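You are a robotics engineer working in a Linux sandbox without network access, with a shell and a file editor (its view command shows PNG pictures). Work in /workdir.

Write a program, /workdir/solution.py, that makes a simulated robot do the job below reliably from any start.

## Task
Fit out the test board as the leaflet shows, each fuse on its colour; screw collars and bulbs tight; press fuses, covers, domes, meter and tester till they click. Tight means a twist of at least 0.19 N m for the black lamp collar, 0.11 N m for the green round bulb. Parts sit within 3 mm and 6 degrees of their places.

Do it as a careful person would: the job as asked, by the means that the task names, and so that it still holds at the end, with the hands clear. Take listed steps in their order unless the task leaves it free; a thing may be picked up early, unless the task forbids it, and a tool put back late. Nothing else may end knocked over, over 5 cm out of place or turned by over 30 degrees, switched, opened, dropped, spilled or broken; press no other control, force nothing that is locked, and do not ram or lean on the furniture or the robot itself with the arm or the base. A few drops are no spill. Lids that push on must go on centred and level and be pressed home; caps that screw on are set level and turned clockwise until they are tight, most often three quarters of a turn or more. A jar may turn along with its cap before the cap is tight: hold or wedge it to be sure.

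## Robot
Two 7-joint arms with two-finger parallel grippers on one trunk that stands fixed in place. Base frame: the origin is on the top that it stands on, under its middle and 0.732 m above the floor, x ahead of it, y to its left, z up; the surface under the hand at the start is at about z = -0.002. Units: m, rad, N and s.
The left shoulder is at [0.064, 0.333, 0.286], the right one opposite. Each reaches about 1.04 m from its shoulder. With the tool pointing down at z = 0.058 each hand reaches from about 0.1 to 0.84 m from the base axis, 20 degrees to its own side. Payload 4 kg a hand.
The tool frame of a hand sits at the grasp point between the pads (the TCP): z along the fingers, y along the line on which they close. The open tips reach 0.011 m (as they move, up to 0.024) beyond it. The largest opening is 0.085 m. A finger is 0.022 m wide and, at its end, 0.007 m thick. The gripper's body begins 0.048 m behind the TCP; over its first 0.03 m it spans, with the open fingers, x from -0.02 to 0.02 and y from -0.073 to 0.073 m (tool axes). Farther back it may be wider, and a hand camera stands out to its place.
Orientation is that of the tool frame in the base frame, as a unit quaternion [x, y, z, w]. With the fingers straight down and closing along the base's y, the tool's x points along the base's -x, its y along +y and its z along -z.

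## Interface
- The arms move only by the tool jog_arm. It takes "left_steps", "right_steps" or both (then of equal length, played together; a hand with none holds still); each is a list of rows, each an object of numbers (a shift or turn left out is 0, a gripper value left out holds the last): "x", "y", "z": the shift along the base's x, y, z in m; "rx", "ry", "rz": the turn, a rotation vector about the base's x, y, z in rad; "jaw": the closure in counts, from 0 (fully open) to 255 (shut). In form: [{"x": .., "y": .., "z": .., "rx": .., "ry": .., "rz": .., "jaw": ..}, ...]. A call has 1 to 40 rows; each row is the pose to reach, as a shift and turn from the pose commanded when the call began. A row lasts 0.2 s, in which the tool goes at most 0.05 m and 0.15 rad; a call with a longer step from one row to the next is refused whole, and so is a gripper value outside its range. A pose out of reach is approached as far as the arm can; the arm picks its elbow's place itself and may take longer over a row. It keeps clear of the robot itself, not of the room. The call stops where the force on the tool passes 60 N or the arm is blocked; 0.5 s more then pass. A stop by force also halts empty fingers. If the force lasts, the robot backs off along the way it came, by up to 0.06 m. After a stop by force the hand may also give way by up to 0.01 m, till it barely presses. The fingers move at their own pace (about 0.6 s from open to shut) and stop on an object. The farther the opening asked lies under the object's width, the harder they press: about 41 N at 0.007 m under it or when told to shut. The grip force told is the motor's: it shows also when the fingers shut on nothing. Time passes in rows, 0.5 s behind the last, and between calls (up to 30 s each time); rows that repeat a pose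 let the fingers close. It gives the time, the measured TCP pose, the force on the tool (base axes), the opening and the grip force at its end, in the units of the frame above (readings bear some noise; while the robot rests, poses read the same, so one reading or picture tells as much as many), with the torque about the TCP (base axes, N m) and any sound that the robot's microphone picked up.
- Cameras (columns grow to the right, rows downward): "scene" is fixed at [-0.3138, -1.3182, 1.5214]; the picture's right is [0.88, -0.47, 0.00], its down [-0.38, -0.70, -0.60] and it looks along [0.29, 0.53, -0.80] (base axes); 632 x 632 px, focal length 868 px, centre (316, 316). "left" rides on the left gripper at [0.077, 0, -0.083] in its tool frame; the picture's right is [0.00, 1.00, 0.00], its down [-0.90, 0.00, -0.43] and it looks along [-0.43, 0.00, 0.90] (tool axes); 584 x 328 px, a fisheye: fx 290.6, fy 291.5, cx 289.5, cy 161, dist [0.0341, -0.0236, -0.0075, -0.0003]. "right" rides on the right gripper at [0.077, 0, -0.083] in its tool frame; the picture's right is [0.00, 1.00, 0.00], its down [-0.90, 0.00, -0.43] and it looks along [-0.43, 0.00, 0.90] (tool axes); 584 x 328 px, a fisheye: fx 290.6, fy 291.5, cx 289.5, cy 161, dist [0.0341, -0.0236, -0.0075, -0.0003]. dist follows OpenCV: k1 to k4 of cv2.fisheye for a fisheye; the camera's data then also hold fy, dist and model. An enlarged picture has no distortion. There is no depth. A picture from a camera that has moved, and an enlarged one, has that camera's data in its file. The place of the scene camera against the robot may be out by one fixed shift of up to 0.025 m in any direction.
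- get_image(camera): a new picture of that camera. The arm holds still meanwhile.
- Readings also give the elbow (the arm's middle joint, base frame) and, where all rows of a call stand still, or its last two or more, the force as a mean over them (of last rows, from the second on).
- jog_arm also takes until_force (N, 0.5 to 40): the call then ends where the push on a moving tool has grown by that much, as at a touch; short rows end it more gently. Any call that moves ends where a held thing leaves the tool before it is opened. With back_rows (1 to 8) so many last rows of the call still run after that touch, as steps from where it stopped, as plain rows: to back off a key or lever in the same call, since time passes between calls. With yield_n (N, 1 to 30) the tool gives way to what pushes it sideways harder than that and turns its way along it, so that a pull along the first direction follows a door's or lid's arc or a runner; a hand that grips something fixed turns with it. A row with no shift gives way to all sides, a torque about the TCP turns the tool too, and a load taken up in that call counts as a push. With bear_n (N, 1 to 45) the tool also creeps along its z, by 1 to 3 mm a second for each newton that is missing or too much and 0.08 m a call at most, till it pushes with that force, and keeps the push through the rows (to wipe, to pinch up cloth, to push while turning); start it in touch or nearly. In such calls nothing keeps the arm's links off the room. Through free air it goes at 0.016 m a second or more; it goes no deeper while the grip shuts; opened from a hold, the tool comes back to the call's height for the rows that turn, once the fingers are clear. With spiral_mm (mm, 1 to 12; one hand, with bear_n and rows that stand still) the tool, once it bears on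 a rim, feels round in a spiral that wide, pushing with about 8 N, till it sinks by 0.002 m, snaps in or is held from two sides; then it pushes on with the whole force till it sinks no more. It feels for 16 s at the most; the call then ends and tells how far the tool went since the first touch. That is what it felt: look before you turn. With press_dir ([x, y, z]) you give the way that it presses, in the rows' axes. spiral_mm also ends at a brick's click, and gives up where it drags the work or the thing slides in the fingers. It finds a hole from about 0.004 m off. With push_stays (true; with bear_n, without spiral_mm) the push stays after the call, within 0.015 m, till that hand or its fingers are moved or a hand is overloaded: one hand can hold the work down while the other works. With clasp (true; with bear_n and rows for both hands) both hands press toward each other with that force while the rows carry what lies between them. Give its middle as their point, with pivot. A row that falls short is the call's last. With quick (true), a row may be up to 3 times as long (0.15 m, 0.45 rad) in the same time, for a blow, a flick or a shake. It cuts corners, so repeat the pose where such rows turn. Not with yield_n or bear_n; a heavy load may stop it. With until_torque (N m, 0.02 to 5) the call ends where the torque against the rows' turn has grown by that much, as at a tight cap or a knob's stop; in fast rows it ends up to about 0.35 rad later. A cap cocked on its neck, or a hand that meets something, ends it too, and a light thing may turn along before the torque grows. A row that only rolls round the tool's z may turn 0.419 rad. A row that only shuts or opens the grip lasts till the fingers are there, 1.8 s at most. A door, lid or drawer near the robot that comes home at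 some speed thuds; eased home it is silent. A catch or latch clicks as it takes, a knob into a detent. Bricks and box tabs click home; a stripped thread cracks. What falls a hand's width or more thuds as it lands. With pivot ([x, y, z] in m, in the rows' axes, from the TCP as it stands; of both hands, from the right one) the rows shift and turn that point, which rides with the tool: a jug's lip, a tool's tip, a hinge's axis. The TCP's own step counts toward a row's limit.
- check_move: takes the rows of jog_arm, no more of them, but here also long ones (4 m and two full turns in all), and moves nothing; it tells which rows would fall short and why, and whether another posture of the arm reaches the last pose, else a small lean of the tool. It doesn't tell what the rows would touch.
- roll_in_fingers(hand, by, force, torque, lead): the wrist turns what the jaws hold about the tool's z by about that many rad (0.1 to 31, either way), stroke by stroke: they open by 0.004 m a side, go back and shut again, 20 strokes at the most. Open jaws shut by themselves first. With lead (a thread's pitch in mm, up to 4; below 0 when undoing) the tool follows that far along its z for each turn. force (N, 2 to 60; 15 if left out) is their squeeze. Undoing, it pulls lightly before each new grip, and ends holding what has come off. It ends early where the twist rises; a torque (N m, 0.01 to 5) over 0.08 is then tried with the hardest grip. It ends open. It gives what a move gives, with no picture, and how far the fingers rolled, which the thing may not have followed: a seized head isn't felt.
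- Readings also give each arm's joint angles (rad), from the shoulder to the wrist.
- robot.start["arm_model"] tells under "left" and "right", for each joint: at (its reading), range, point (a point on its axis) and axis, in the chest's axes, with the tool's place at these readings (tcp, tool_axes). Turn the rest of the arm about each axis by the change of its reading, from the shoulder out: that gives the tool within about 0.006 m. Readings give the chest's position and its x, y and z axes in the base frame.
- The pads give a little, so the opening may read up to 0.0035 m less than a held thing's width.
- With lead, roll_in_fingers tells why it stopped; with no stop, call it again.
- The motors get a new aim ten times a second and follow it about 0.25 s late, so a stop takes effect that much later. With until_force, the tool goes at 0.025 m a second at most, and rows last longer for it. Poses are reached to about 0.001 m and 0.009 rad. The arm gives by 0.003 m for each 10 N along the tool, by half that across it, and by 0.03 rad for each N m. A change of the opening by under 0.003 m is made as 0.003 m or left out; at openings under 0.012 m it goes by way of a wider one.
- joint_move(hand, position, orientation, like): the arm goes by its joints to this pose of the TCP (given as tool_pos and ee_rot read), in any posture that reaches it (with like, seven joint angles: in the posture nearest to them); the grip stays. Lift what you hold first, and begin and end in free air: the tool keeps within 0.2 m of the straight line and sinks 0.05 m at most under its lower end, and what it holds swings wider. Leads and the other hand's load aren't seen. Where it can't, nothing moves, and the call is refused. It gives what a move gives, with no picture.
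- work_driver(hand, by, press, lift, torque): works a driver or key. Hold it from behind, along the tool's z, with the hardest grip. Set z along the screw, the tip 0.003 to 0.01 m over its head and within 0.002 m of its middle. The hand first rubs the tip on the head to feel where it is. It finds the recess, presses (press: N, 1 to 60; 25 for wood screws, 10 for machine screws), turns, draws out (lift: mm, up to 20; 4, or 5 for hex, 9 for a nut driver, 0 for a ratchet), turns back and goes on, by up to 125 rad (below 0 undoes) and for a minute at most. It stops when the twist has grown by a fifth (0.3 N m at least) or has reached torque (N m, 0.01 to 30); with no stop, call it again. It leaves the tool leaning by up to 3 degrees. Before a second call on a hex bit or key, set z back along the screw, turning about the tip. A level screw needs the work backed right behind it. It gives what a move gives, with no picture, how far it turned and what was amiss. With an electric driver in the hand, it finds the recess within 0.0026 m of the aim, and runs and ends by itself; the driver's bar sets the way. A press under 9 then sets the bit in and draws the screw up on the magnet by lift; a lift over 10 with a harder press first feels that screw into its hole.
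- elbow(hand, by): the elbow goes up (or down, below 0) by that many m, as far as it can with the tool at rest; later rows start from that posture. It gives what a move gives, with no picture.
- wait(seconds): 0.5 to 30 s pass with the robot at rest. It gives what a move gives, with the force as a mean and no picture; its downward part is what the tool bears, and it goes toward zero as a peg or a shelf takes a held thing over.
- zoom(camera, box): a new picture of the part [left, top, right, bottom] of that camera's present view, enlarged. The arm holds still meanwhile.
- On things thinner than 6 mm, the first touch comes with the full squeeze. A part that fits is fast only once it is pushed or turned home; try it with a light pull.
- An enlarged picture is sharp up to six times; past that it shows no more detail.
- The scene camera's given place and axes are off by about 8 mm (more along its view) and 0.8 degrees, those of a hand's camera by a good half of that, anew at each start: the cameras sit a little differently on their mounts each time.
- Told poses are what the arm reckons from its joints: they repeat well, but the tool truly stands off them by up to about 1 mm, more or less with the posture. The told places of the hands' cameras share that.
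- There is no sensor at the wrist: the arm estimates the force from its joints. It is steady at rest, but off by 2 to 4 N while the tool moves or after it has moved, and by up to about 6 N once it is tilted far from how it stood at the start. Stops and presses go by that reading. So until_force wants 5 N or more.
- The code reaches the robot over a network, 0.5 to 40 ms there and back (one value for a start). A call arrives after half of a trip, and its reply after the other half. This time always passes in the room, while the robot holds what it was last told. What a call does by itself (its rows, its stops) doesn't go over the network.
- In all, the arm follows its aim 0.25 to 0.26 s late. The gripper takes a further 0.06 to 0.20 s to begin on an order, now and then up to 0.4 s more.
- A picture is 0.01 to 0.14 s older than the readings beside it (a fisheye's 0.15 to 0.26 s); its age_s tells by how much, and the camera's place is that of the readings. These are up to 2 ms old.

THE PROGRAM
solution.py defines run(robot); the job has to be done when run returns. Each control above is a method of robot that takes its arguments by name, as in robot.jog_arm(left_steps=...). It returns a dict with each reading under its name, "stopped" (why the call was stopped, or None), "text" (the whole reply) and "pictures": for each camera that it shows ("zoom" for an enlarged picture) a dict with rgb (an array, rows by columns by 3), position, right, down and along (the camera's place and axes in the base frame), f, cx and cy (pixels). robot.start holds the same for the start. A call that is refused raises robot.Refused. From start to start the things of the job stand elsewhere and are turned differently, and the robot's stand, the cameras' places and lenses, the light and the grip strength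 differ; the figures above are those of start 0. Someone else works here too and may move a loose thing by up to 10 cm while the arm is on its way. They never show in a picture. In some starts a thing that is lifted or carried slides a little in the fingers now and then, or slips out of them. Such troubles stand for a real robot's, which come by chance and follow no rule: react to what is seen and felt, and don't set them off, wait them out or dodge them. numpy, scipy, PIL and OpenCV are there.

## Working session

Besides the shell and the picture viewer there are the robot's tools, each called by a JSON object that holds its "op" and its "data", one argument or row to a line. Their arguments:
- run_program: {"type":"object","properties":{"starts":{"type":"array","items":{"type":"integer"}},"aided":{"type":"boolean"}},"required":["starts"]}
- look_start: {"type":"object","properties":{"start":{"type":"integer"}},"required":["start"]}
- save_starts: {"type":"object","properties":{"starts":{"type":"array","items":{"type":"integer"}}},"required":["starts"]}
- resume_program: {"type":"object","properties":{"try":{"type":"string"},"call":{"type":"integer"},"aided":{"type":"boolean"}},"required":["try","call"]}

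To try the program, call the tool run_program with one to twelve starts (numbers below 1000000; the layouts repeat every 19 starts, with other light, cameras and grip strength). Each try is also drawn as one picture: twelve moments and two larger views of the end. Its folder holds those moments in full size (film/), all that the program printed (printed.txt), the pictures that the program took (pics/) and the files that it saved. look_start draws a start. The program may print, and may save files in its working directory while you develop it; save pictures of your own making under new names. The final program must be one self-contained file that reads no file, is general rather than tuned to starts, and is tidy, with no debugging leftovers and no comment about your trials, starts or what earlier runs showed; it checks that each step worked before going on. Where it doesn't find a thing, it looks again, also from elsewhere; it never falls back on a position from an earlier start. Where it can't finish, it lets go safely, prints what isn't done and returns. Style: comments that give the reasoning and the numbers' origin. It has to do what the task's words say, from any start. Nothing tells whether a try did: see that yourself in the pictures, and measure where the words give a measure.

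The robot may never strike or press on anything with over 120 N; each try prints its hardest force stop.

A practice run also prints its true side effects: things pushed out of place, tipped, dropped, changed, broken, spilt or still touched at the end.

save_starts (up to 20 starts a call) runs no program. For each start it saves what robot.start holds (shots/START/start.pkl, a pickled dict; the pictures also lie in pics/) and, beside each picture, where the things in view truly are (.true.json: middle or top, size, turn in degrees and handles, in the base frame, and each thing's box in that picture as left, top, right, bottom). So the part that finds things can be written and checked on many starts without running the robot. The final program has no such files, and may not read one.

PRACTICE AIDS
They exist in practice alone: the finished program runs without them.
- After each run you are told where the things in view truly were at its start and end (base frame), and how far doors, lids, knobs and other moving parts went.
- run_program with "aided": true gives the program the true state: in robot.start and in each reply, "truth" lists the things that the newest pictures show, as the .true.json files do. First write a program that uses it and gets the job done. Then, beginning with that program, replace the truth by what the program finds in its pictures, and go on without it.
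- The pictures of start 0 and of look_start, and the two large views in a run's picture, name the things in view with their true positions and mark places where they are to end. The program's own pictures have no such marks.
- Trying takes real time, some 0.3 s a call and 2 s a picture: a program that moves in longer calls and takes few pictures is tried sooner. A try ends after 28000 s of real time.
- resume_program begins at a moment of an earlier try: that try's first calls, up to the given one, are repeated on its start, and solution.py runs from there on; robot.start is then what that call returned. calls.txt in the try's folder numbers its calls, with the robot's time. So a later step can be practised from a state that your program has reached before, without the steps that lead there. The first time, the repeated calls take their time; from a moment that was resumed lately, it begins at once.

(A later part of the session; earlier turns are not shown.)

```bash
cd /workdir && ls -la . src exp runs && wc -l src/*.py
```

```text
.:
total 112
drwxr-xr-x  9 agent agent  4096 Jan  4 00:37 .
drwxr-xr-x 22 root  root   4096 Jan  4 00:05 ..
-rw-r--r--  1 agent agent   293 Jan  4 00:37 build.py
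-rw-r--r--  1 agent agent  2164 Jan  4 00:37 dev.py
drwxr-xr-x  2 agent agent  4096 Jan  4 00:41 exp
-rw-r--r--  1 agent agent   998 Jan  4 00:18 lay.py
-rw-r--r--  1 agent agent 25156 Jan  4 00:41 lib.py
-rw-r--r--  1 agent agent   306 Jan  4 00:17 mont.py
drwxr-xr-x  2 agent agent  4096 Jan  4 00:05 pics
drwxr-xr-x 18 agent agent  4096 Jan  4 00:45 runs
drwxr-xr-x 26 agent agent  4096 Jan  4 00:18 shots
-rw-r--r--  1 agent agent 27941 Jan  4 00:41 solution.py
drwxr-xr-x  2 agent agent  4096 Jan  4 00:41 src
drwxr-xr-x  3 agent agent  4096 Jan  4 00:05 start0
drwxr-xr-x  2 agent agent  4096 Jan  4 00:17 view

exp:
total 68
drwxr-xr-x 2 agent agent 4096 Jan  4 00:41 .
drwxr-xr-x 9 agent agent 4096 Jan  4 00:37 ..
-rw-r--r-- 1 agent agent 2404 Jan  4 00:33 ba.py
-rw-r--r-- 1 agent agent 1065 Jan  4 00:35 ba2.py
-rw-r--r-- 1 agent agent 5320 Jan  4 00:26 base.py
-rw-r--r-- 1 agent agent 1040 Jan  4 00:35 cal4.npy
-rw-r--r-- 1 agent agent  603 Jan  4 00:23 dump.py
-rw-r--r-- 1 agent agent 1233 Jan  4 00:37 geo_board.py
-rw-r--r-- 1 agent agent  531 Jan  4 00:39 geo_fing.py
-rw-r--r-- 1 agent agent 1733 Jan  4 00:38 geo_parts.py
-rw-r--r-- 1 agent agent 1166 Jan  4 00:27 handgrid.py
-rw-r--r-- 1 agent agent 1257 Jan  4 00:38 he.py
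-rw-r--r-- 1 agent agent 2842 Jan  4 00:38 incam4.pkl
-rw-r--r-- 1 agent agent  457 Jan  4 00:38 mount4.pkl
-rw-r--r-- 1 agent agent 2842 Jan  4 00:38 rel4.pkl
-rw-r--r-- 1 agent agent 2786 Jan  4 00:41 survey1.py

runs:
total 72
drwxr-xr-x 18 agent agent 4096 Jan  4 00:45 .
drwxr-xr-x  9 agent agent 4096 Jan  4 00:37 ..
drwxr-xr-x  4 agent agent 4096 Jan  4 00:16 002_start8
drwxr-xr-x  4 agent agent 4096 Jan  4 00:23 004_start4
drwxr-xr-x  4 agent agent 4096 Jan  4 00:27 005_start2
drwxr-xr-x  4 agent agent 4096 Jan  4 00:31 006_start4
drwxr-xr-x  4 agent agent 4096 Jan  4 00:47 007_start100
drwxr-xr-x  4 agent agent 4096 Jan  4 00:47 007_start101
drwxr-xr-x  4 agent agent 4096 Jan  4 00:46 007_start102
drwxr-xr-x  4 agent agent 4096 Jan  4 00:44 007_start103
drwxr-xr-x  4 agent agent 4096 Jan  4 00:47 007_start104
drwxr-xr-x  4 agent agent 4096 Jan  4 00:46 007_start105
drwxr-xr-x  4 agent agent 4096 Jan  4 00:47 007_start106
drwxr-xr-x  4 agent agent 4096 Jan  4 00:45 007_start95
drwxr-xr-x  4 agent agent 4096 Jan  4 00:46 007_start96
drwxr-xr-x  4 agent agent 4096 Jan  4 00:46 007_start97
drwxr-xr-x  4 agent agent 4096 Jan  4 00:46 007_start98
drwxr-xr-x  4 agent agent 4096 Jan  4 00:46 007_start99

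src:
total 44
drwxr-xr-x 2 agent agent 4096 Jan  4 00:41 .
drwxr-xr-x 9 agent agent 4096 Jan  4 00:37 ..
-rw-r--r-- 1 agent agent 1713 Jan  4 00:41 00_head.py
-rw-r--r-- 1 agent agent 6144 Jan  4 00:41 10_shape.py
-rw-r--r-- 1 agent agent 4516 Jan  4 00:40 15_things.py
-rw-r--r-- 1 agent agent 6740 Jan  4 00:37 20_view.py
-rw-r--r-- 1 agent agent 6043 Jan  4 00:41 30_body.py
   67 src/00_head.py
  117 src/10_shape.py
  109 src/15_things.py
  121 src/20_view.py
  111 src/30_body.py
  525 total
```

```bash
cd /workdir && cat src/00_head.py src/10_shape.py src/15_things.py
```

```text
"""Fit out the test board as its leaflet shows."""
import functools
import itertools

import cv2
import numpy as np
from scipy.optimize import least_squares
from scipy.spatial import ConvexHull
from scipy.spatial.transform import Rotation

MM = 0.001
DEG = np.pi / 180
UP = np.array([0.0, 0.0, 1.0])
HANDS = ("left", "right")


# ----------------------------------------------------------------------------
# Poses, as 4 x 4 matrices
# ----------------------------------------------------------------------------

def unit(v):
    v = np.asarray(v, float)
    return v / np.maximum(np.linalg.norm(v, axis=-1, keepdims=True), 1e-12)


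def frame(position=(0, 0, 0), axes=np.eye(3)):
    pose = np.eye(4)
    pose[:3, :3], pose[:3, 3] = axes, position
    return pose


def shift(x=0.0, y=0.0, z=0.0):
    return frame((x, y, z))


def turn(x=0.0, y=0.0, z=0.0):
    """A pure turn, given as a rotation vector."""
    return frame(axes=cv2.Rodrigues(np.array([x, y, z], float))[0])


def inverse(pose):
    return frame(-pose[:3, :3].T @ pose[:3, 3], pose[:3, :3].T)


def carry(pose, points):
    """Points of a frame, expressed in that frame's parent."""
    return np.asarray(points, float) @ pose[:3, :3].T + pose[:3, 3]


def nudged(pose, step):
    """The pose after a shift and a turn (six numbers) in its own axes."""
    return pose @ shift(*step[:3]) @ turn(*step[3:])


def step_between(a, b):
    """The step for which nudged(a, step) is b."""
    rel = inverse(a) @ b
    return np.r_[rel[:3, 3], Rotation.from_matrix(rel[:3, :3]).as_rotvec()]


def heading(pose):
    return np.arctan2(pose[1, 0], pose[0, 0])


def wrap(angle, period=2 * np.pi):
    return (angle + period / 2) % period - period / 2


# ----------------------------------------------------------------------------
# Shapes: each thing is a few convex solids, given in mm in its own frame
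# ----------------------------------------------------------------------------

def block(x, y, z, fillet=0.0):
    """Corner points of a box between the given limits, with rounded edges if asked."""
    corners = np.array(list(itertools.product(*[(a + fillet, b - fillet) for a, b in (x, y, z)])), float)
    if not fillet:
        return corners
    ball = [(np.cos(b) * np.cos(a), np.cos(b) * np.sin(a), np.sin(b))
            for a in np.arange(0, 360, 30) * DEG for b in np.arange(-90, 91, 30) * DEG]
    return (corners[:, None] + fillet * np.array(ball)).reshape(-1, 3)


def span(middle, width):
    return middle - width / 2, middle + width / 2


def lathe(profile, x=0.0, y=0.0, sides=48):
    """Points of a body turned about z from (radius, height) pairs."""
    a = np.arange(sides) * 2 * np.pi / sides
    return np.vstack([np.c_[x + r * np.cos(a), y + r * np.sin(a), np.full(sides, z)] for r, z in profile])


def spread(sizes, spacing):
    """Spread samples evenly over items of these sizes: the item of each, and how far into it it lies."""
    ends = np.cumsum(sizes)
    marks = np.arange(spacing / 2, ends[-1], spacing)
    item = np.searchsorted(ends, marks)
    return item, 1 - (ends[item] - marks) / sizes[item]


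# Directions in which a solid is boxed in to estimate distances from it.
BOUNDS = np.vstack([unit(lathe([(1, 0)], sides=16)), unit(lathe([(1, 1), (1, -1)], sides=8)), UP, -UP])


class Shape:
    """Samples of a thing's edges and coloured faces, and the solids that can hide them."""

    def __init__(self, solids, spacing=1.5):
        """solids: (points, colour) pairs. A flat set of points is a mark or a hole's mouth on a top face."""
        edges, faces, self.colours, self.hulls, self.corners = [], [], [], [], []
        for points, colour in solids:
            flat = np.ptp(points[:, 2]) == 0
            if flat:
                # Sink a mark into its face, so that only its outline stays in sight.
                points = np.vstack([points + (0, 0, 0.1), points - (0, 0, 0.6)])
            hull = ConvexHull(points * MM)
            edges.append(self._edges(hull, spacing * MM))
            faces.append(self._faces(hull, 2 * spacing * MM))
            self.colours += [colour] * len(faces[-1])
            self.hulls.append(np.unique(hull.equations.round(6), axis=0))
            self.corners.append(hull.points[hull.vertices])
        self.solid = np.concatenate([np.full(len(e), i) for i, e in enumerate(edges)])
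        self.edge, self.tangent, self.side_a, self.side_b = np.vstack(edges).transpose(1, 0, 2)
        # Facets that stand for a curved face meet at 30 degrees at most; they show only as an outline.
        self.sharp = np.sum(self.side_a * self.side_b, 1) < np.cos(35 * DEG)
        self.spot, self.facing = np.vstack(faces).transpose(1, 0, 2)
        self.colours = np.array(self.colours)
        outer = ~self._buried(self.spot + 0.05 * MM * self.facing)
        self.spot, self.facing, self.colours = self.spot[outer], self.facing[outer], self.colours[outer]
        self.outline = np.vstack(self.corners)
        self.low, self.high = self.outline.min(0), self.outline.max(0)
        self.extents = np.array([(c @ BOUNDS.T).max(0) for c in self.corners])

    @staticmethod
    def _edges(hull, spacing):
        normals = hull.equations[:, :3]
        face, corner = np.nonzero(hull.neighbors > np.arange(len(normals))[:, None])
        a, b = normals[face], normals[hull.neighbors[face, corner]]
        start = hull.points[hull.simplices[face, (corner + 1) % 3]]
        run = hull.points[hull.simplices[face, (corner + 2) % 3]] - start
        i, part = spread(np.linalg.norm(run, axis=1) * (np.sum(a * b, 1) < 1 - 1e-7), spacing)
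        return np.stack([start[i] + part[:, None] * run[i], unit(run[i]), a[i], b[i]], 1)

    @staticmethod
    def _faces(hull, spacing):
        a, b, c = hull.points[hull.simplices].transpose(1, 0, 2)
        i, part = spread(np.linalg.norm(np.cross(b - a, c - a), axis=1) / 2, spacing ** 2)
        across = (np.arange(len(i)) * 0.618034 % 1)[:, None]  # golden-ratio steps scatter evenly
        spot = a[i] + np.sqrt(part)[:, None] * (b[i] - a[i] + across * (c[i] - b[i]))
        return np.stack([spot, hull.equations[i, :3]], 1)

    def _buried(self, points):
        return np.any([np.all(points @ h[:, :3].T + h[:, 3] < 0, 1) for h in self.hulls], 0)

    def distance(self, points, limit):
        """How near the points (own frame) come, up to limit. It errs toward too near."""
        near = points[np.all((points > self.low - limit) & (points < self.high + limit), 1)] @ BOUNDS.T
        return min(limit, (near[:, None] - self.extents).max(2).min()) if len(near) else limit

    def hides(self, points, eye):
        """Which of the points (own frame) are hidden from the eye by this shape."""
        rays = unit(eye - points)
        hidden = np.zeros(len(points), bool)
        for planes, corners in zip(self.hulls, self.corners):
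            middle = corners.mean(0)
            size = np.linalg.norm(corners - middle, axis=1).max()
            near = np.flatnonzero(~hidden & (np.linalg.norm(np.cross(middle - points, rays), axis=1) < size))
            # Each solid is shrunk by 0.06 mm so that it does not hide its own skin.
            height = points[near] @ planes[:, :3].T + planes[:, 3] + 0.06 * MM
            rate = rays[near] @ planes[:, :3].T + 1e-12
            enters = np.where(rate < 0, -height / rate, 0).max(1)
            leaves = np.where(rate > 0, -height / rate, np.inf).min(1)
            hidden[near[enters < leaves]] = True
        return hidden

    def edges_facing(self, eye):
        to_eye = eye - self.edge
        a, b = np.sum(self.side_a * to_eye, 1) > 0, np.sum(self.side_b * to_eye, 1) > 0
        return np.flatnonzero(np.where(self.sharp, a | b, a != b))

    def spots_seen(self, eye):
        i = np.flatnonzero(np.sum(self.facing * unit(eye - self.spot), 1) > 0.3)
        return i[~self.hides(self.spot[i], eye)]


# All measures below (mm) were taken from enlarged hand-camera pictures of the things.
# Board frame: origin under its middle on the bench, x toward the lamps' side, y toward the fuses' end.
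BOARD_TOP, PLINTH_TOP, SOCKET_TOP = 16.0, 24.0, 39.0
ROW = 52.0
FUSE_Y = (34.0, 92.0, 150.0)
RING_Y = (-52.0, -138.0)
SOCKET_Y, METER_Y = 50.0, 135.0


def board_solids():
    t, p, s = BOARD_TOP, PLINTH_TOP, SOCKET_TOP
    solids = [(block((-108.5, 100), (-190, 188.5), (0, t)), "wood"),
              (block(span(6.3, 5.8), (-142, 190), (t + 1.4, t + 2)), "white"),
              (block(span(ROW, 60), span(SOCKET_Y, 60), (t + 2, s)), "white"),
              (block(span(ROW, 53.4), span(METER_Y, 53.4), (t, 35)), "black"),
              (block(span(ROW, 45.4), span(METER_Y, 45.4), (35, 35)), "any"),
              (block(span(ROW + 11, 9.2), span(SOCKET_Y, 5.2), (s, s)), "any")]
    for side in (-1, 1):
        solids.append((block(span(ROW - 11, 5.2), span(SOCKET_Y + 11 * side, 7.6), (s, s)), "any"))
    for y in FUSE_Y:
        solids += [(block(span(-ROW, 84), span(y, 40), (t, p), 1.5), "white"),
                   (block(span(-ROW, 28), span(y, 20), (p, p)), "any")]
        for end, side in itertools.product((-1, 1), repeat=2):
            solids.append((block(span(-ROW + 22 * end, 7.7), span(y + 12.4 * side, 1.8), (p, 40)), "any"))
    for y in RING_Y:
        for x, inner in ((-ROW, 22.8), (ROW, 20.7)):
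            solids += [(lathe([(34, t), (34, p - 1), (33, p)], x, y), "wood"),
                       (lathe([(24.5, p), (24.5, p + 5)], x, y), "any"),
                       (lathe([(inner, p + 5)], x, y), "any")]
    return solids


def lying(points, height):
    """A turned body laid along x, its axis at this height."""
    return points[:, [2, 0, 1]] + (0, 0, height)


def fuse_solids(colour):
    return [(lying(lathe([(10.6, -16), (10.6, 16)]), 10.7), colour),
            (lying(lathe([(10.8, 16), (10.8, 28), (9.9, 29)]), 10.7), "steel"),
            (lying(lathe([(10.8, -16), (10.8, -28), (9.9, -29)]), 10.7), "steel")]


def cover_solids():
    return [(block(span(0, 76), span(0, 36), (0, 31), 1.2), "white"),
            (lathe([(3, 31.2)], 26), "any"), (lathe([(3, 31.2)], -26), "any")]


def switch_solids():
    return [(lathe([(21, 0), (21, 14.5), (19.5, 16)]), "white"),
            (lathe([(6, 16), (6, 25), (5, 26)]), "brass"),
            (lathe([(2.5, 26), (2.5, 35), (1.2, 39)]), "brass")]


def dome_solids():
    return [(lathe([(28.5, 0), (28.5, 10), (26, 21), (16, 24), (6.9, 25)]), "brown"),
            (lathe([(6.9, 25)]), "any")]


def meter_solids():
    return [(block(span(0, 44), span(0, 44), (0, 20), 1.4), "black"),
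            (block(span(0, 50), span(0, 50), (19, 32), 1.5), "black"),
            (block((-9.8, 22), span(0, 44), (32.3, 32.3)), "white")]


def tester_solids():
    solids = [(block(span(0, 46), span(0, 45), (20, 46), 3.5), "orange"),
              (block(span(11, 8), span(0, 4), (0, 20)), "any")]
    for side in (-1, 1):
        solids.append((block(span(-11, 4), span(11 * side, 6.4), (3.2, 20)), "any"))
    return solids + [(lathe([(3.9, 46.2)], 10, y), "red") for y in (-11, 0, 11)]


def holder_solids():
    return [(lathe([(20, 0), (20, 4)]), "white"), (lathe([(17.25, 4), (17.25, 30)]), "white"),
            (lathe([(15, 30)]), "any")]


def collar_solids():
    return [(lathe([(28.5, 0), (28.5, 12), (22, 15.5)]), "black"),
            (lathe([(22, 15.5), (22, 29)]), "black"), (lathe([(18, 29)]), "any")]


GLOBE_Z, GLOBE_R = 52.5, 22.5


def bulb_solids():
    globe = [(GLOBE_R * np.cos(a), GLOBE_Z + GLOBE_R * np.sin(a)) for a in np.linspace(-25, 88, 14) * DEG]
    return [(lathe([(4, 0), (12.3, 6), (12.3, 25.5)]), "steel"),
            (lathe([(13, 25.5), globe[0]]), "white"), (lathe(globe), "green")]


RACK_TOP, RACK_HOLES = 26.0, (0.0, 68.0)


def rack_solids():
    return [(block(span(0, 200), span(0, 66), (0, RACK_TOP)), "any"),
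            (block(span(-68, 34), span(0, 32), (RACK_TOP, RACK_TOP)), "any")] + [
        (lathe([(14.2, RACK_TOP)], x), "any") for x in RACK_HOLES]


def pad_solids():
    """The open fingers' pads in the tool frame: a dark lining on a grey plate, rounded at the tip."""
    rim = [(side * (6 + 5 * np.cos(a)), 5.5 + 5 * np.sin(a)) for side in (-1, 1) for a in np.arange(0, 91, 15) * DEG]
    rim += [(-11, -27), (11, -27)]
    return [(np.array([(x, side * y, z) for x, z in rim for y in layer]), "any")
            for side in (-1, 1) for layer in ((42.65, 44.2), (44.2, 49.2))]
```

```bash
cd /workdir && cat src/20_view.py src/30_body.py dev.py build.py lay.py mont.py exp/survey1.py
```

```text
# ----------------------------------------------------------------------------
# Pictures, and fitting a shape to them
# ----------------------------------------------------------------------------

def sample(image, pixels):
    """Image values at sub-pixel places (rows x columns x 2)."""
    return cv2.remap(image, pixels.astype(np.float32), None, cv2.INTER_LINEAR, borderMode=cv2.BORDER_REPLICATE)


class View:
    """An enlarged (pinhole) picture, its camera's pose, and which of its pixels show the scene."""

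    def __init__(self, picture, mount_error=np.eye(4)):
        self.rgb = picture["rgb"]
        axes = Rotation.from_matrix(np.c_[picture["right"], picture["down"], picture["along"]]).as_matrix()
        self.told = frame(picture["position"], axes)
        self.pose = self.told @ mount_error
        self.f = picture["f"]
        self.centre = np.array([picture["cx"], picture["cy"]]) - 0.5  # told from the pixel's corner
        self.free = np.zeros(self.rgb.shape[:2], np.uint8)
        self.free[3:-3, 3:-3] = 1
        # On a logarithmic scale an edge is as strong in shade as in light; 25 counts damp the grain.
        self.log = np.log(self.rgb.astype(np.float32) + 25)

    def project(self, points):
        local = (points - self.pose[:3, 3]) @ self.pose[:3, :3]
        return self.f * local[..., :2] / np.maximum(local[..., 2:], 5 * MM) + self.centre

    def on_plane(self, pixels, z):
        """Where the rays of these pixels meet the level plane at height z."""
        slopes = (np.asarray(pixels, float) - self.centre) / self.f
        rays = np.concatenate([slopes, np.ones_like(slopes[..., :1])], -1) @ self.pose[:3, :3].T
        return self.pose[:3, 3] + rays * (z - self.pose[2, 3]) / np.minimum(rays[..., 2:], -0.01)

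    def scale_at(self, point):
        """Pixels per metre at a point."""
        return self.f / max((point - self.pose[:3, 3]) @ self.pose[:3, 2], 0.03)

    def shows(self, pixels):
        col, row = np.moveaxis(np.clip(np.rint(pixels), 0, len(self.free) - 1).astype(int), -1, 0)
        return self.free[row, col] > 0

    def blank(self, corners):
        """Leave out the pixels that a convex solid covers."""
        if np.any((corners - self.pose[:3, 3]) @ self.pose[:3, 2] > 0.02):
            pixels = np.clip(self.project(corners), -20000, 20000).astype(np.int32)
            cv2.fillConvexPoly(self.free, cv2.convexHull(pixels), 0)

    def edge_samples(self, shape, pose, most=1500):
        """The shape's edge samples in sight: their indices, pixels and normals in the picture."""
        eye = carry(inverse(pose), self.pose[:3, 3])
        i = shape.edges_facing(eye)
        i = i[self.shows(self.project(carry(pose, shape.edge[i])))]
        # An edge seen nearly end on has no direction in the picture.
        i = i[np.abs(np.sum(shape.tangent[i] * unit(eye - shape.edge[i]), 1)) < 0.94]
        i = i[::1 + len(i) // (2 * most)]
        i = i[~shape.hides(shape.edge[i], eye)]
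        pixels = self.project(carry(pose, shape.edge[i]))
        along = unit(self.project(carry(pose, shape.edge[i] + 0.1 * MM * shape.tangent[i])) - pixels)
        return i, pixels, along[:, ::-1] * (1, -1)

    def edge_peaks(self, pixels, normals, reach):
        """Along each normal, the four strongest changes of colour: offsets (px) and strengths (0 to 1)."""
        stride = max(reach / 14, 0.7)
        offsets = np.arange(-16, 17) * stride
        smooth = cv2.GaussianBlur(self.log, (0, 0), max(0.6 * stride, 0.7))
        line = pixels[:, None] + offsets[:, None] * normals[:, None]
        aside = 2 * stride * (normals[:, ::-1] * (1, -1))[:, None]
        profile = sum(sample(smooth, line + k * aside) for k in (-1, 0, 1)) / 3
        change = np.linalg.norm(profile[:, 2:] - profile[:, :-2], axis=2)
        before, here, after = change[:, :-2], change[:, 1:-1], change[:, 2:]
        peak = np.where((here > before) & (here >= after), here, 0)
        place = offsets[2:-2] + stride * np.clip((after - before) / (4 * here - 2 * (before + after) + 1e-9), -1, 1)
        best = np.argsort(-peak, 1)[:, :4]
        peak, place = np.take_along_axis(peak, best, 1), np.take_along_axis(place, best, 1)
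        return place, peak ** 4 / (peak ** 4 + 0.1 ** 4)  # wood grain stays under about 0.06


def fit(shape, views, pose, doubt, reach, anchor=np.eye(4), guess=None):
    """Move a shape till its edges lie on the pictures' edges.

    The pose may differ from guess (the starting pose if left out) by about doubt: three shifts and three
    turns in the frame anchor, which rides with the shape. reach (m) is how far off an edge may be at first.
    Returns the pose and the share of the edges in sight that were found.
    """
    guess = (pose if guess is None else guess) @ anchor
    stiffness = np.diag(1 / np.square(doubt))
    support = 0.0
    for width in np.geomspace(reach, min(reach, 0.6 * MM), 4):
        slopes, places, strengths, grain = [], [], [], []
        pivot = pose @ anchor
        for view in views:
            i, pixels, normals = view.edge_samples(shape, pose)
            if len(i) < 8:
                continue
            local = carry(inverse(anchor), shape.edge[i])
            scale = view.scale_at(carry(pivot, local.mean(0)))
            moved = [view.project(carry(nudged(pivot, 1e-5 * axis), local)) - pixels for axis in np.eye(6)]
            slopes.append(np.sum(np.array(moved) * normals, 2).T / (1e-5 * scale))
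            place, strength = view.edge_peaks(pixels, normals, 1.5 * width * scale)
            places.append(place / scale)
            strengths.append(strength)
            grain.append(np.full((len(i), 1), 1 / scale))
        if not slopes:
            return pose, 0.0
        slopes, places, strengths, grain = map(np.vstack, (slopes, places, strengths, grain))
        drift, step = step_between(guess, pivot), np.zeros(6)
        for blur in np.geomspace(0.7 * width, 0.35 * width, 10):
            # Each sample is drawn to the peaks near it; one with no peak nearby counts for little.
            blur = np.hypot(blur, 0.6 * grain)
            pull = strengths * np.exp(-0.5 * ((places - (slopes @ step)[:, None]) / blur) ** 2)
            total = pull.sum(1) + 1e-9
            weight = total / (total + 0.3) / blur[:, 0] ** 2 / 10  # neighbouring samples err together
            step = np.linalg.solve((slopes.T * weight) @ slopes + stiffness,
                                   (slopes.T * weight) @ ((pull * places).sum(1) / total) - stiffness @ drift)
        pose = nudged(pivot, step) @ inverse(anchor)
        miss = np.abs(places - (slopes @ step)[:, None])
        support = float(np.mean(np.max(strengths * (miss < np.hypot(0.5 * MM, 1.2 * grain)), 1)))
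    return pose, support


# ----------------------------------------------------------------------------
# The robot's body: its arms' kinematics and the room that it takes up
# ----------------------------------------------------------------------------

# From robot.start["arm_model"] turned back to zero: ball shoulder, hinged elbow, ball wrist.
SHOULDER = {"left": np.array([0.06, 0.33, 0.286]), "right": np.array([0.06, -0.33, 0.286])}
UPPER_ARM, FOREARM, WRIST_TO_TCP = 0.4208, 0.3144, 0.3095
JOINT_SIGN = {"left": np.array([-1, 1, 1, 1, 1, 1, 1]), "right": np.array([1, 1, -1, 1, -1, 1, -1])}
JOINT_LIMIT = np.array([3.054, 2.199, 3.054, 2.530, 3.054, 2.042, 3.054])
WRIST_RANGE = (0.252, 0.726)  # the elbow's range gives 0.243 to 0.735; the rest is left for corrections

# The hand camera's data and the largest opening, from the robot's description.
CAMERA = frame((0.077, 0, -0.083), np.array([(0, 1, 0), (-0.9024, 0, -0.4308), (-0.4308, 0, 0.9024)]).T)
CAMERA_LEAN = np.arcsin(0.4308)
FULLY_OPEN = 0.085


def pointing(yaw, lean=0.0):
    """A tool orientation: fingers down, then leant about their closing line (camera side up), then turned."""
    return turn(z=yaw) @ turn(y=np.pi + lean)


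def zyz_angles(axes):
    """Both sets of z-y-z angles for a stack of rotation matrices."""
    a = np.arctan2(axes[:, 1, 2], axes[:, 0, 2])
    b = np.arccos(np.clip(axes[:, 2, 2], -1, 1))
    c = np.arctan2(axes[:, 2, 1], -axes[:, 2, 0])
    return np.c_[a, b, c], wrap(np.c_[a + np.pi, -b, c + np.pi])


def posture(hand, pose, near=None):
    """Joint angles for a tool pose and how awkward they are; (None, inf) if it is out of reach.

    A high elbow is preferred, as it stays clear of everything, and so are joints far from their ends.
    """
    wrist = pose[:3, 3] - WRIST_TO_TCP * pose[:3, 2] - SHOULDER[hand]
    length = np.linalg.norm(wrist)
    if not WRIST_RANGE[0] < length < WRIST_RANGE[1]:
        return None, np.inf
    line = wrist / length
    above = unit(UP - line * line[2])
    along = (UPPER_ARM ** 2 - FOREARM ** 2 + length ** 2) / (2 * length)
    swivel = np.arange(-60, 61, 6)[:, None] * DEG
    elbow = along * line + np.sqrt(UPPER_ARM ** 2 - along ** 2) * (
        np.cos(swivel) * above + np.sin(swivel) * np.cross(line, above))
    upper, fore = elbow / UPPER_ARM, (wrist - elbow) / FOREARM
    hinge = unit(np.cross(upper, fore))
    shoulder = zyz_angles(np.stack([np.cross(hinge, upper), hinge, upper], 2))[0]
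    wrists = zyz_angles(np.stack([np.cross(hinge, fore), hinge, fore], 1) @ (pose[:3, :3] * (-1, -1, 1)))
    bend = np.arccos(np.sum(upper * fore, 1))
    joints = np.vstack([np.c_[shoulder, bend, w] for w in wrists]) * JOINT_SIGN[hand]
    room = np.delete(JOINT_LIMIT - np.abs(joints), 3, 1)
    cost = np.tile(np.abs(swivel[:, 0]), 2) + 3 * np.maximum(0.6 - room, 0).sum(1)
    cost[room.min(1) < 0.1] = np.inf
    best = np.argmin(cost if near is None else cost + 0.15 * np.abs(joints - near).sum(1))
    return (joints[best], cost[best]) if np.isfinite(cost[best]) else (None, np.inf)


def arm_frames(hand, joints):
    """Poses of the elbow, the wrist and the tool."""
    q = joints * JOINT_SIGN[hand]
    elbow = frame(SHOULDER[hand]) @ turn(z=q[0]) @ turn(y=q[1]) @ shift(z=UPPER_ARM)
    wrist = elbow @ turn(z=q[2]) @ turn(y=q[3]) @ shift(z=FOREARM)
    return elbow, wrist, wrist @ turn(z=q[4]) @ turn(y=q[5]) @ shift(z=WRIST_TO_TCP) @ turn(z=q[6] + np.pi)


def tip_reach(opening):
    """How far the finger tips stand beyond the TCP: they swing on 57 mm links from 10.5 mm when open."""
    return (np.sqrt(57.15 ** 2 - (opening / MM / 2 - 5) ** 2) - 32.5) * MM


def hand_solids(opening):
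    """The hand's outline in the tool frame (mm), measured in side views of it."""
    y, tip = opening / MM / 2, tip_reach(opening) / MM
    solids = [block((-20, 20), (-44, 44), (-100, -48)),                         # palm
              lathe([(38, -98), (38, -262), (50, -290), (50, -350)], sides=16),  # body and wrist
              block((-53, -30), (-22, 22), (-121, -82)),                        # box on its back
              np.vstack([block((70, 94), (-13, 13), (-114, -80)), block((94, 105), (-13, 13), (-114, -100))]),
              block((36, 75), (-6, 6), (-127, -102)),                           # the camera and its stalk
              np.vstack([block((30, 83), (-48, 48), (-163, -140)), lathe([(38, -195)], sides=8)])]  # wrist housing
    pad = [(x, y + t, tip - z) for t in (0, 6.6) for w, z in ((11, 37.5), (11, 3), (8, 0)) for x in (-w, w)]
    back = [(x, y + t, tip - z) for x in (-8, 8) for t, z in ((6, 1), (9, 1), (14, 9), (14, 38), (6, 38))]
    links = [(x, a, z) for x in (-19.5, 19.5) for a, z in (
        (y + 1, tip - 38), (y + 15, tip - 38), (y + 33, tip - 45), (y + 33, tip - 55), (72, -80), (68, -95), (9, -80))]
    return solids + [np.array(part) * (1, side, 1) for part in (pad, back, links) for side in (-1, 1)]


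@functools.cache
def hand_shape(opening_mm):
    return Shape([(s, "any") for s in hand_solids(opening_mm * MM)], 7)


@functools.cache
def hand_points(opening_mm):
    """Points all over the hand; closer together on the fingers, which pass things by a millimetre or two."""
    whole = hand_shape(opening_mm)
    fingers = Shape([(s, "any") for s in hand_solids(opening_mm * MM)[6:10]], 4)
    return np.vstack([whole.outline, whole.edge[whole.sharp], whole.spot, fingers.edge])


def stand_shape():
    """What stands on the bench for good: the arms' feet and the camera mast between them (base frame)."""
    solids = [lathe([(52, -10), (52, 60), (40, 105)], sides=16), block((-112, 82), (-32, 32), (100, 128)),
              np.vstack([lathe([(19, 120)], sides=8), lathe([(19, 760)], -157, sides=8)]),
              block((-190, -70), (-60, 60), (720, 900))]
    for x, y, _ in np.array(list(SHOULDER.values())) / MM:
        solids += [block(span(x, 108), span(y, 108), (-10, 8)), lathe([(48, 0), (48, 170)], x, y, 16),
                   lathe([(48, 170), (64, 230), (64, 340)], x, y, 16)]
    return Shape([(s, "any") for s in solids], 10)

import pickle,os,sys,time
os.system('python3 /workdir/build.py')
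from lib import *
np.set_printoptions(precision=2,suppress=True,linewidth=220)
def draw(view,items,k=1,im=None,col=(255,0,255)):
    im=cv2.resize(view.rgb,None,fx=k,fy=k,interpolation=cv2.INTER_CUBIC) if im is None else im
    for shape,pose in items:
        i,p,n=view.edge_samples(shape,pose)
        for u in np.rint((p+.5)*k-.5).astype(int):
            if 0<=u[1]<im.shape[0] and 0<=u[0]<im.shape[1]: im[u[1],u[0]]=col
    return im
def show(ims,n,name='/workdir/view/a.png',k=1):
    ims=list(ims); ims+=[ims[0]*0]*(-len(ims)%n)
    im=np.vstack([np.hstack(ims[i:i+n]) for i in range(0,len(ims),n)])
    if k!=1: im=cv2.resize(im,None,fx=k,fy=k,interpolation=cv2.INTER_AREA)
    cv2.imwrite(name,im[...,::-1])
def toolpose(p): return frame(p['tp'],Rotation.from_quat(p['tq']).as_matrix())
def fitgeo(shape,obs,reach=1.0,ids=None):
    """per solid: how its six limits (x0 x1 y0 y1 z0 z1) should move. obs: (view,pose)"""
    D={}
    for v,pose in obs:
        i,pix,nrm=v.edge_samples(shape,pose,most=99999)
        if len(i)<3: continue
        X=shape.edge[i]; sc=v.scale_at(carry(pose,X.mean(0)))
        J=np.array([np.sum((v.project(carry(pose,X+1e-5*a))-pix)*nrm,1) for a in np.eye(3)]).T/(1e-5*sc)
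        pl,st=v.edge_peaks(pix,nrm,1.5*reach*MM*sc); pl=pl/sc/MM
        for s in np.unique(shape.solid[i]):
            m=shape.solid[i]==s; c=shape.corners[s]; u=(X[m]-c.min(0))/np.ptp(c,axis=0)
            D.setdefault(s,[]).append((np.stack([J[m]*(1-u),J[m]*u],2).reshape(-1,6),pl[m],st[m]))
    for s in sorted(D):
        if ids is not None and s not in ids: continue
        A,pl,st=[np.vstack(x) for x in zip(*D[s])]; d=np.zeros(6)
        for b in np.geomspace(reach,.15,40):
            pull=st*np.exp(-.5*((pl-(A@d)[:,None])/b)**2); t=pull.sum(1)+1e-9; w=t/(t+.3)
            d=np.linalg.solve((A.T*w)@A+.05*np.eye(6),(A.T*w)@((pull*pl).sum(1)/t))
        c=shape.corners[s]/MM; L=np.c_[c.min(0),c.max(0)]+d.reshape(3,2)
        print('%2d mid %7.2f %7.2f size %7.2f %7.2f z %6.2f %6.2f'%(s,*L.mean(1)[:2],*np.diff(L)[:2,0],*L[2]),'d',d,'n',len(A),'sup %.2f'%np.mean(t>.3))
import glob,sys
src=''.join(open(f).read() for f in sorted(glob.glob('/workdir/src/*.py')))
open('/workdir/lib.py','w').write(src)
if len(sys.argv)>1:
    extra=''.join(open(f).read() for f in sys.argv[1:] if f!='final')
    open('/workdir/solution.py','w').write(src.rstrip('\n')+'\n'+extra)
import json,pickle,numpy as np,cv2
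def truth(s):
    th={}
    for c in ['scene','left','right']:
        for t in json.load(open(f'/workdir/shots/{s}/pics/000_{c}.true.json'))['things']:
            th[(t['name'],tuple(t['centre']))]=t
    return list(th.values())
if __name__=='__main__':
  for s in list(range(19)):
    T=truth(s); P=np.array([t['centre'][:2] for t in T])
    dr=np.hypot(*(P-[.06,-.33]).T); dl=np.hypot(*(P-[.06,.33]).T); dm=np.minimum(dr,dl); dp=np.hypot(*(P-[0,0]).T)
    D=np.hypot(*(P[:,None]-P[None]).transpose(2,0,1))+np.eye(len(P))
    sh=lambda t:t['name'].split()[-1]
    print(s,'z',T[0]['foot_top_z'][0],'near',[(sh(T[i]),round(float(dm[i]),3)) for i in np.where(dm<.17)[0]],'far',[(sh(T[i]),round(float(dm[i]),3)) for i in np.where(dm>.62)[0]],'pole',[(sh(T[i]),P[i].tolist()) for i in np.where(dp<.15)[0]],'minD %.3f'%D.min(),'x %.2f %.2f y %.2f %.2f'%(P[:,0].min(),P[:,0].max(),P[:,1].min(),P[:,1].max()),[(sh(t),t['tilt']) for t in T if t['tilt'] not in (0,9)])
import sys
from PIL import Image
out=sys.argv[1]; n=int(sys.argv[2]); fs=sys.argv[3:]
ims=[Image.open(f).convert('RGB') for f in fs]
w=max(i.width for i in ims);h=max(i.height for i in ims)
W=Image.new('RGB',(w*n,h*((len(ims)+n-1)//n)))
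for k,i in enumerate(ims): W.paste(i,(w*(k%n),h*(k//n)))
W.save(out)
import pickle,time
BOARD=Shape(board_solids(),3)
def blobs(view,mask,z):
    n,_,st,c=cv2.connectedComponentsWithStats((mask&(view.free>0)).astype(np.uint8))
    P=view.on_plane(c[1:],z) if n>1 else []
    return [p for p,a in zip(P,st[1:,4]) if 200<a/(view.scale_at(p)*MM)**2<1100]
def find_board(view):
    r,g,b=np.moveaxis(view.log,2,0); best=(0,None)
    for p in blobs(view,(r-g>.55)&(g-b<.3),.02):
        for q in blobs(view,(b-r>.3),.02):
            for i,j in itertools.permutations(FUSE_Y,2):
                if abs(np.linalg.norm(p-q)/abs(i-j)/MM-1)<.1:
                    d=(p-q)*np.sign(i-j); P=frame((p+q)/2)@turn(z=np.arctan2(d[1],d[0])-np.pi/2)@shift(ROW*MM,-(i+j)/2*MM,-PLINTH_TOP*MM)
                    P,s=fit(BOARD,[view],P,[.01]*3+[.015,.015,.03],.006)
                    if s>best[0]: best=(s,P)
    return best
def run(robot):
    log=open('log.txt','w'); shots=[]; last=[robot.start]
    def cam(h,X,d,lean0=CAMERA_LEAN,dy=0):
        best=(np.inf,)
        for lean in lean0+np.array([0,10,20,30,-10,-20,-30,-45])*DEG:
            v=X-SHOULDER[h]; T=pointing(np.arctan2(v[1],v[0])+np.pi+dy*DEG,lean); T[:3,3]=X-carry(T@CAMERA,(0,0,d))
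            q,c=posture(h,T); c+=abs(lean-lean0)*3
            if c<best[0]: best=(c,T,q)
        if len(best)==1: print('noik',h,X,file=log); return False
        _,T,q=best
        try: last[0]=robot.joint_move(hand=h,position=T[:3,3].tolist(),orientation=Rotation.from_matrix(T[:3,:3]).as_quat().tolist(),like=q.tolist())
        except robot.Refused as e: print('refused',e,file=log); return False
        return True
    def shot(h,box,tag):
        p=dict(robot.zoom(camera=h,box=box)['pictures']['zoom']); L=last[0]
        p.update(tag=tag,hand=h,tp=L[h+'_tool_pos'],tq=L[h+'_ee_rot'],q=L[h+'_joint angles'],qs={k:L[k+'_joint angles'] for k in HANDS}); shots.append(p)
        v=View(p)
        for c in hand_shape(85).corners[6:]+hand_shape(85).corners[:1]: v.blank(carry(v.pose@inverse(CAMERA),c))
        return v
    res=[]
    cam('left',np.array([.38,.25,0]),.55); cam('right',np.array([.38,-.42,0]),.55)
    for h in HANDS: res.append(find_board(shot(h,[70,140,510,150],'first')))
    s,P=max(res,key=lambda r:r[0]); print([round(r[0],2) for r in res],P[:3,3].round(3),round(heading(P)/DEG,1),file=log)
    for y in (-.4,.36):
        X=carry(P,(0,y,0)); h='left' if X[1]>0 else 'right'
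        if cam(h,X,.55): shot(h,[130,140,450,150],'survey')
    for h in HANDS:
        o='left' if h=='right' else 'right'; cam(o,SHOULDER[o]*(1,2.5,0)+(.2,0,0),.55)
        if np.linalg.norm(P[:2,3]-SHOULDER[h][:2])>1: continue
        for d,lean,dy in ((.55,25,0),(.36,0,100),(.36,0,-100)):
            if cam(h,P[:3,3],d,lean*DEG,dy): shot(h,[130,140,450,150],'board')
    pickle.dump(shots,open('shots.pkl','wb'))
```

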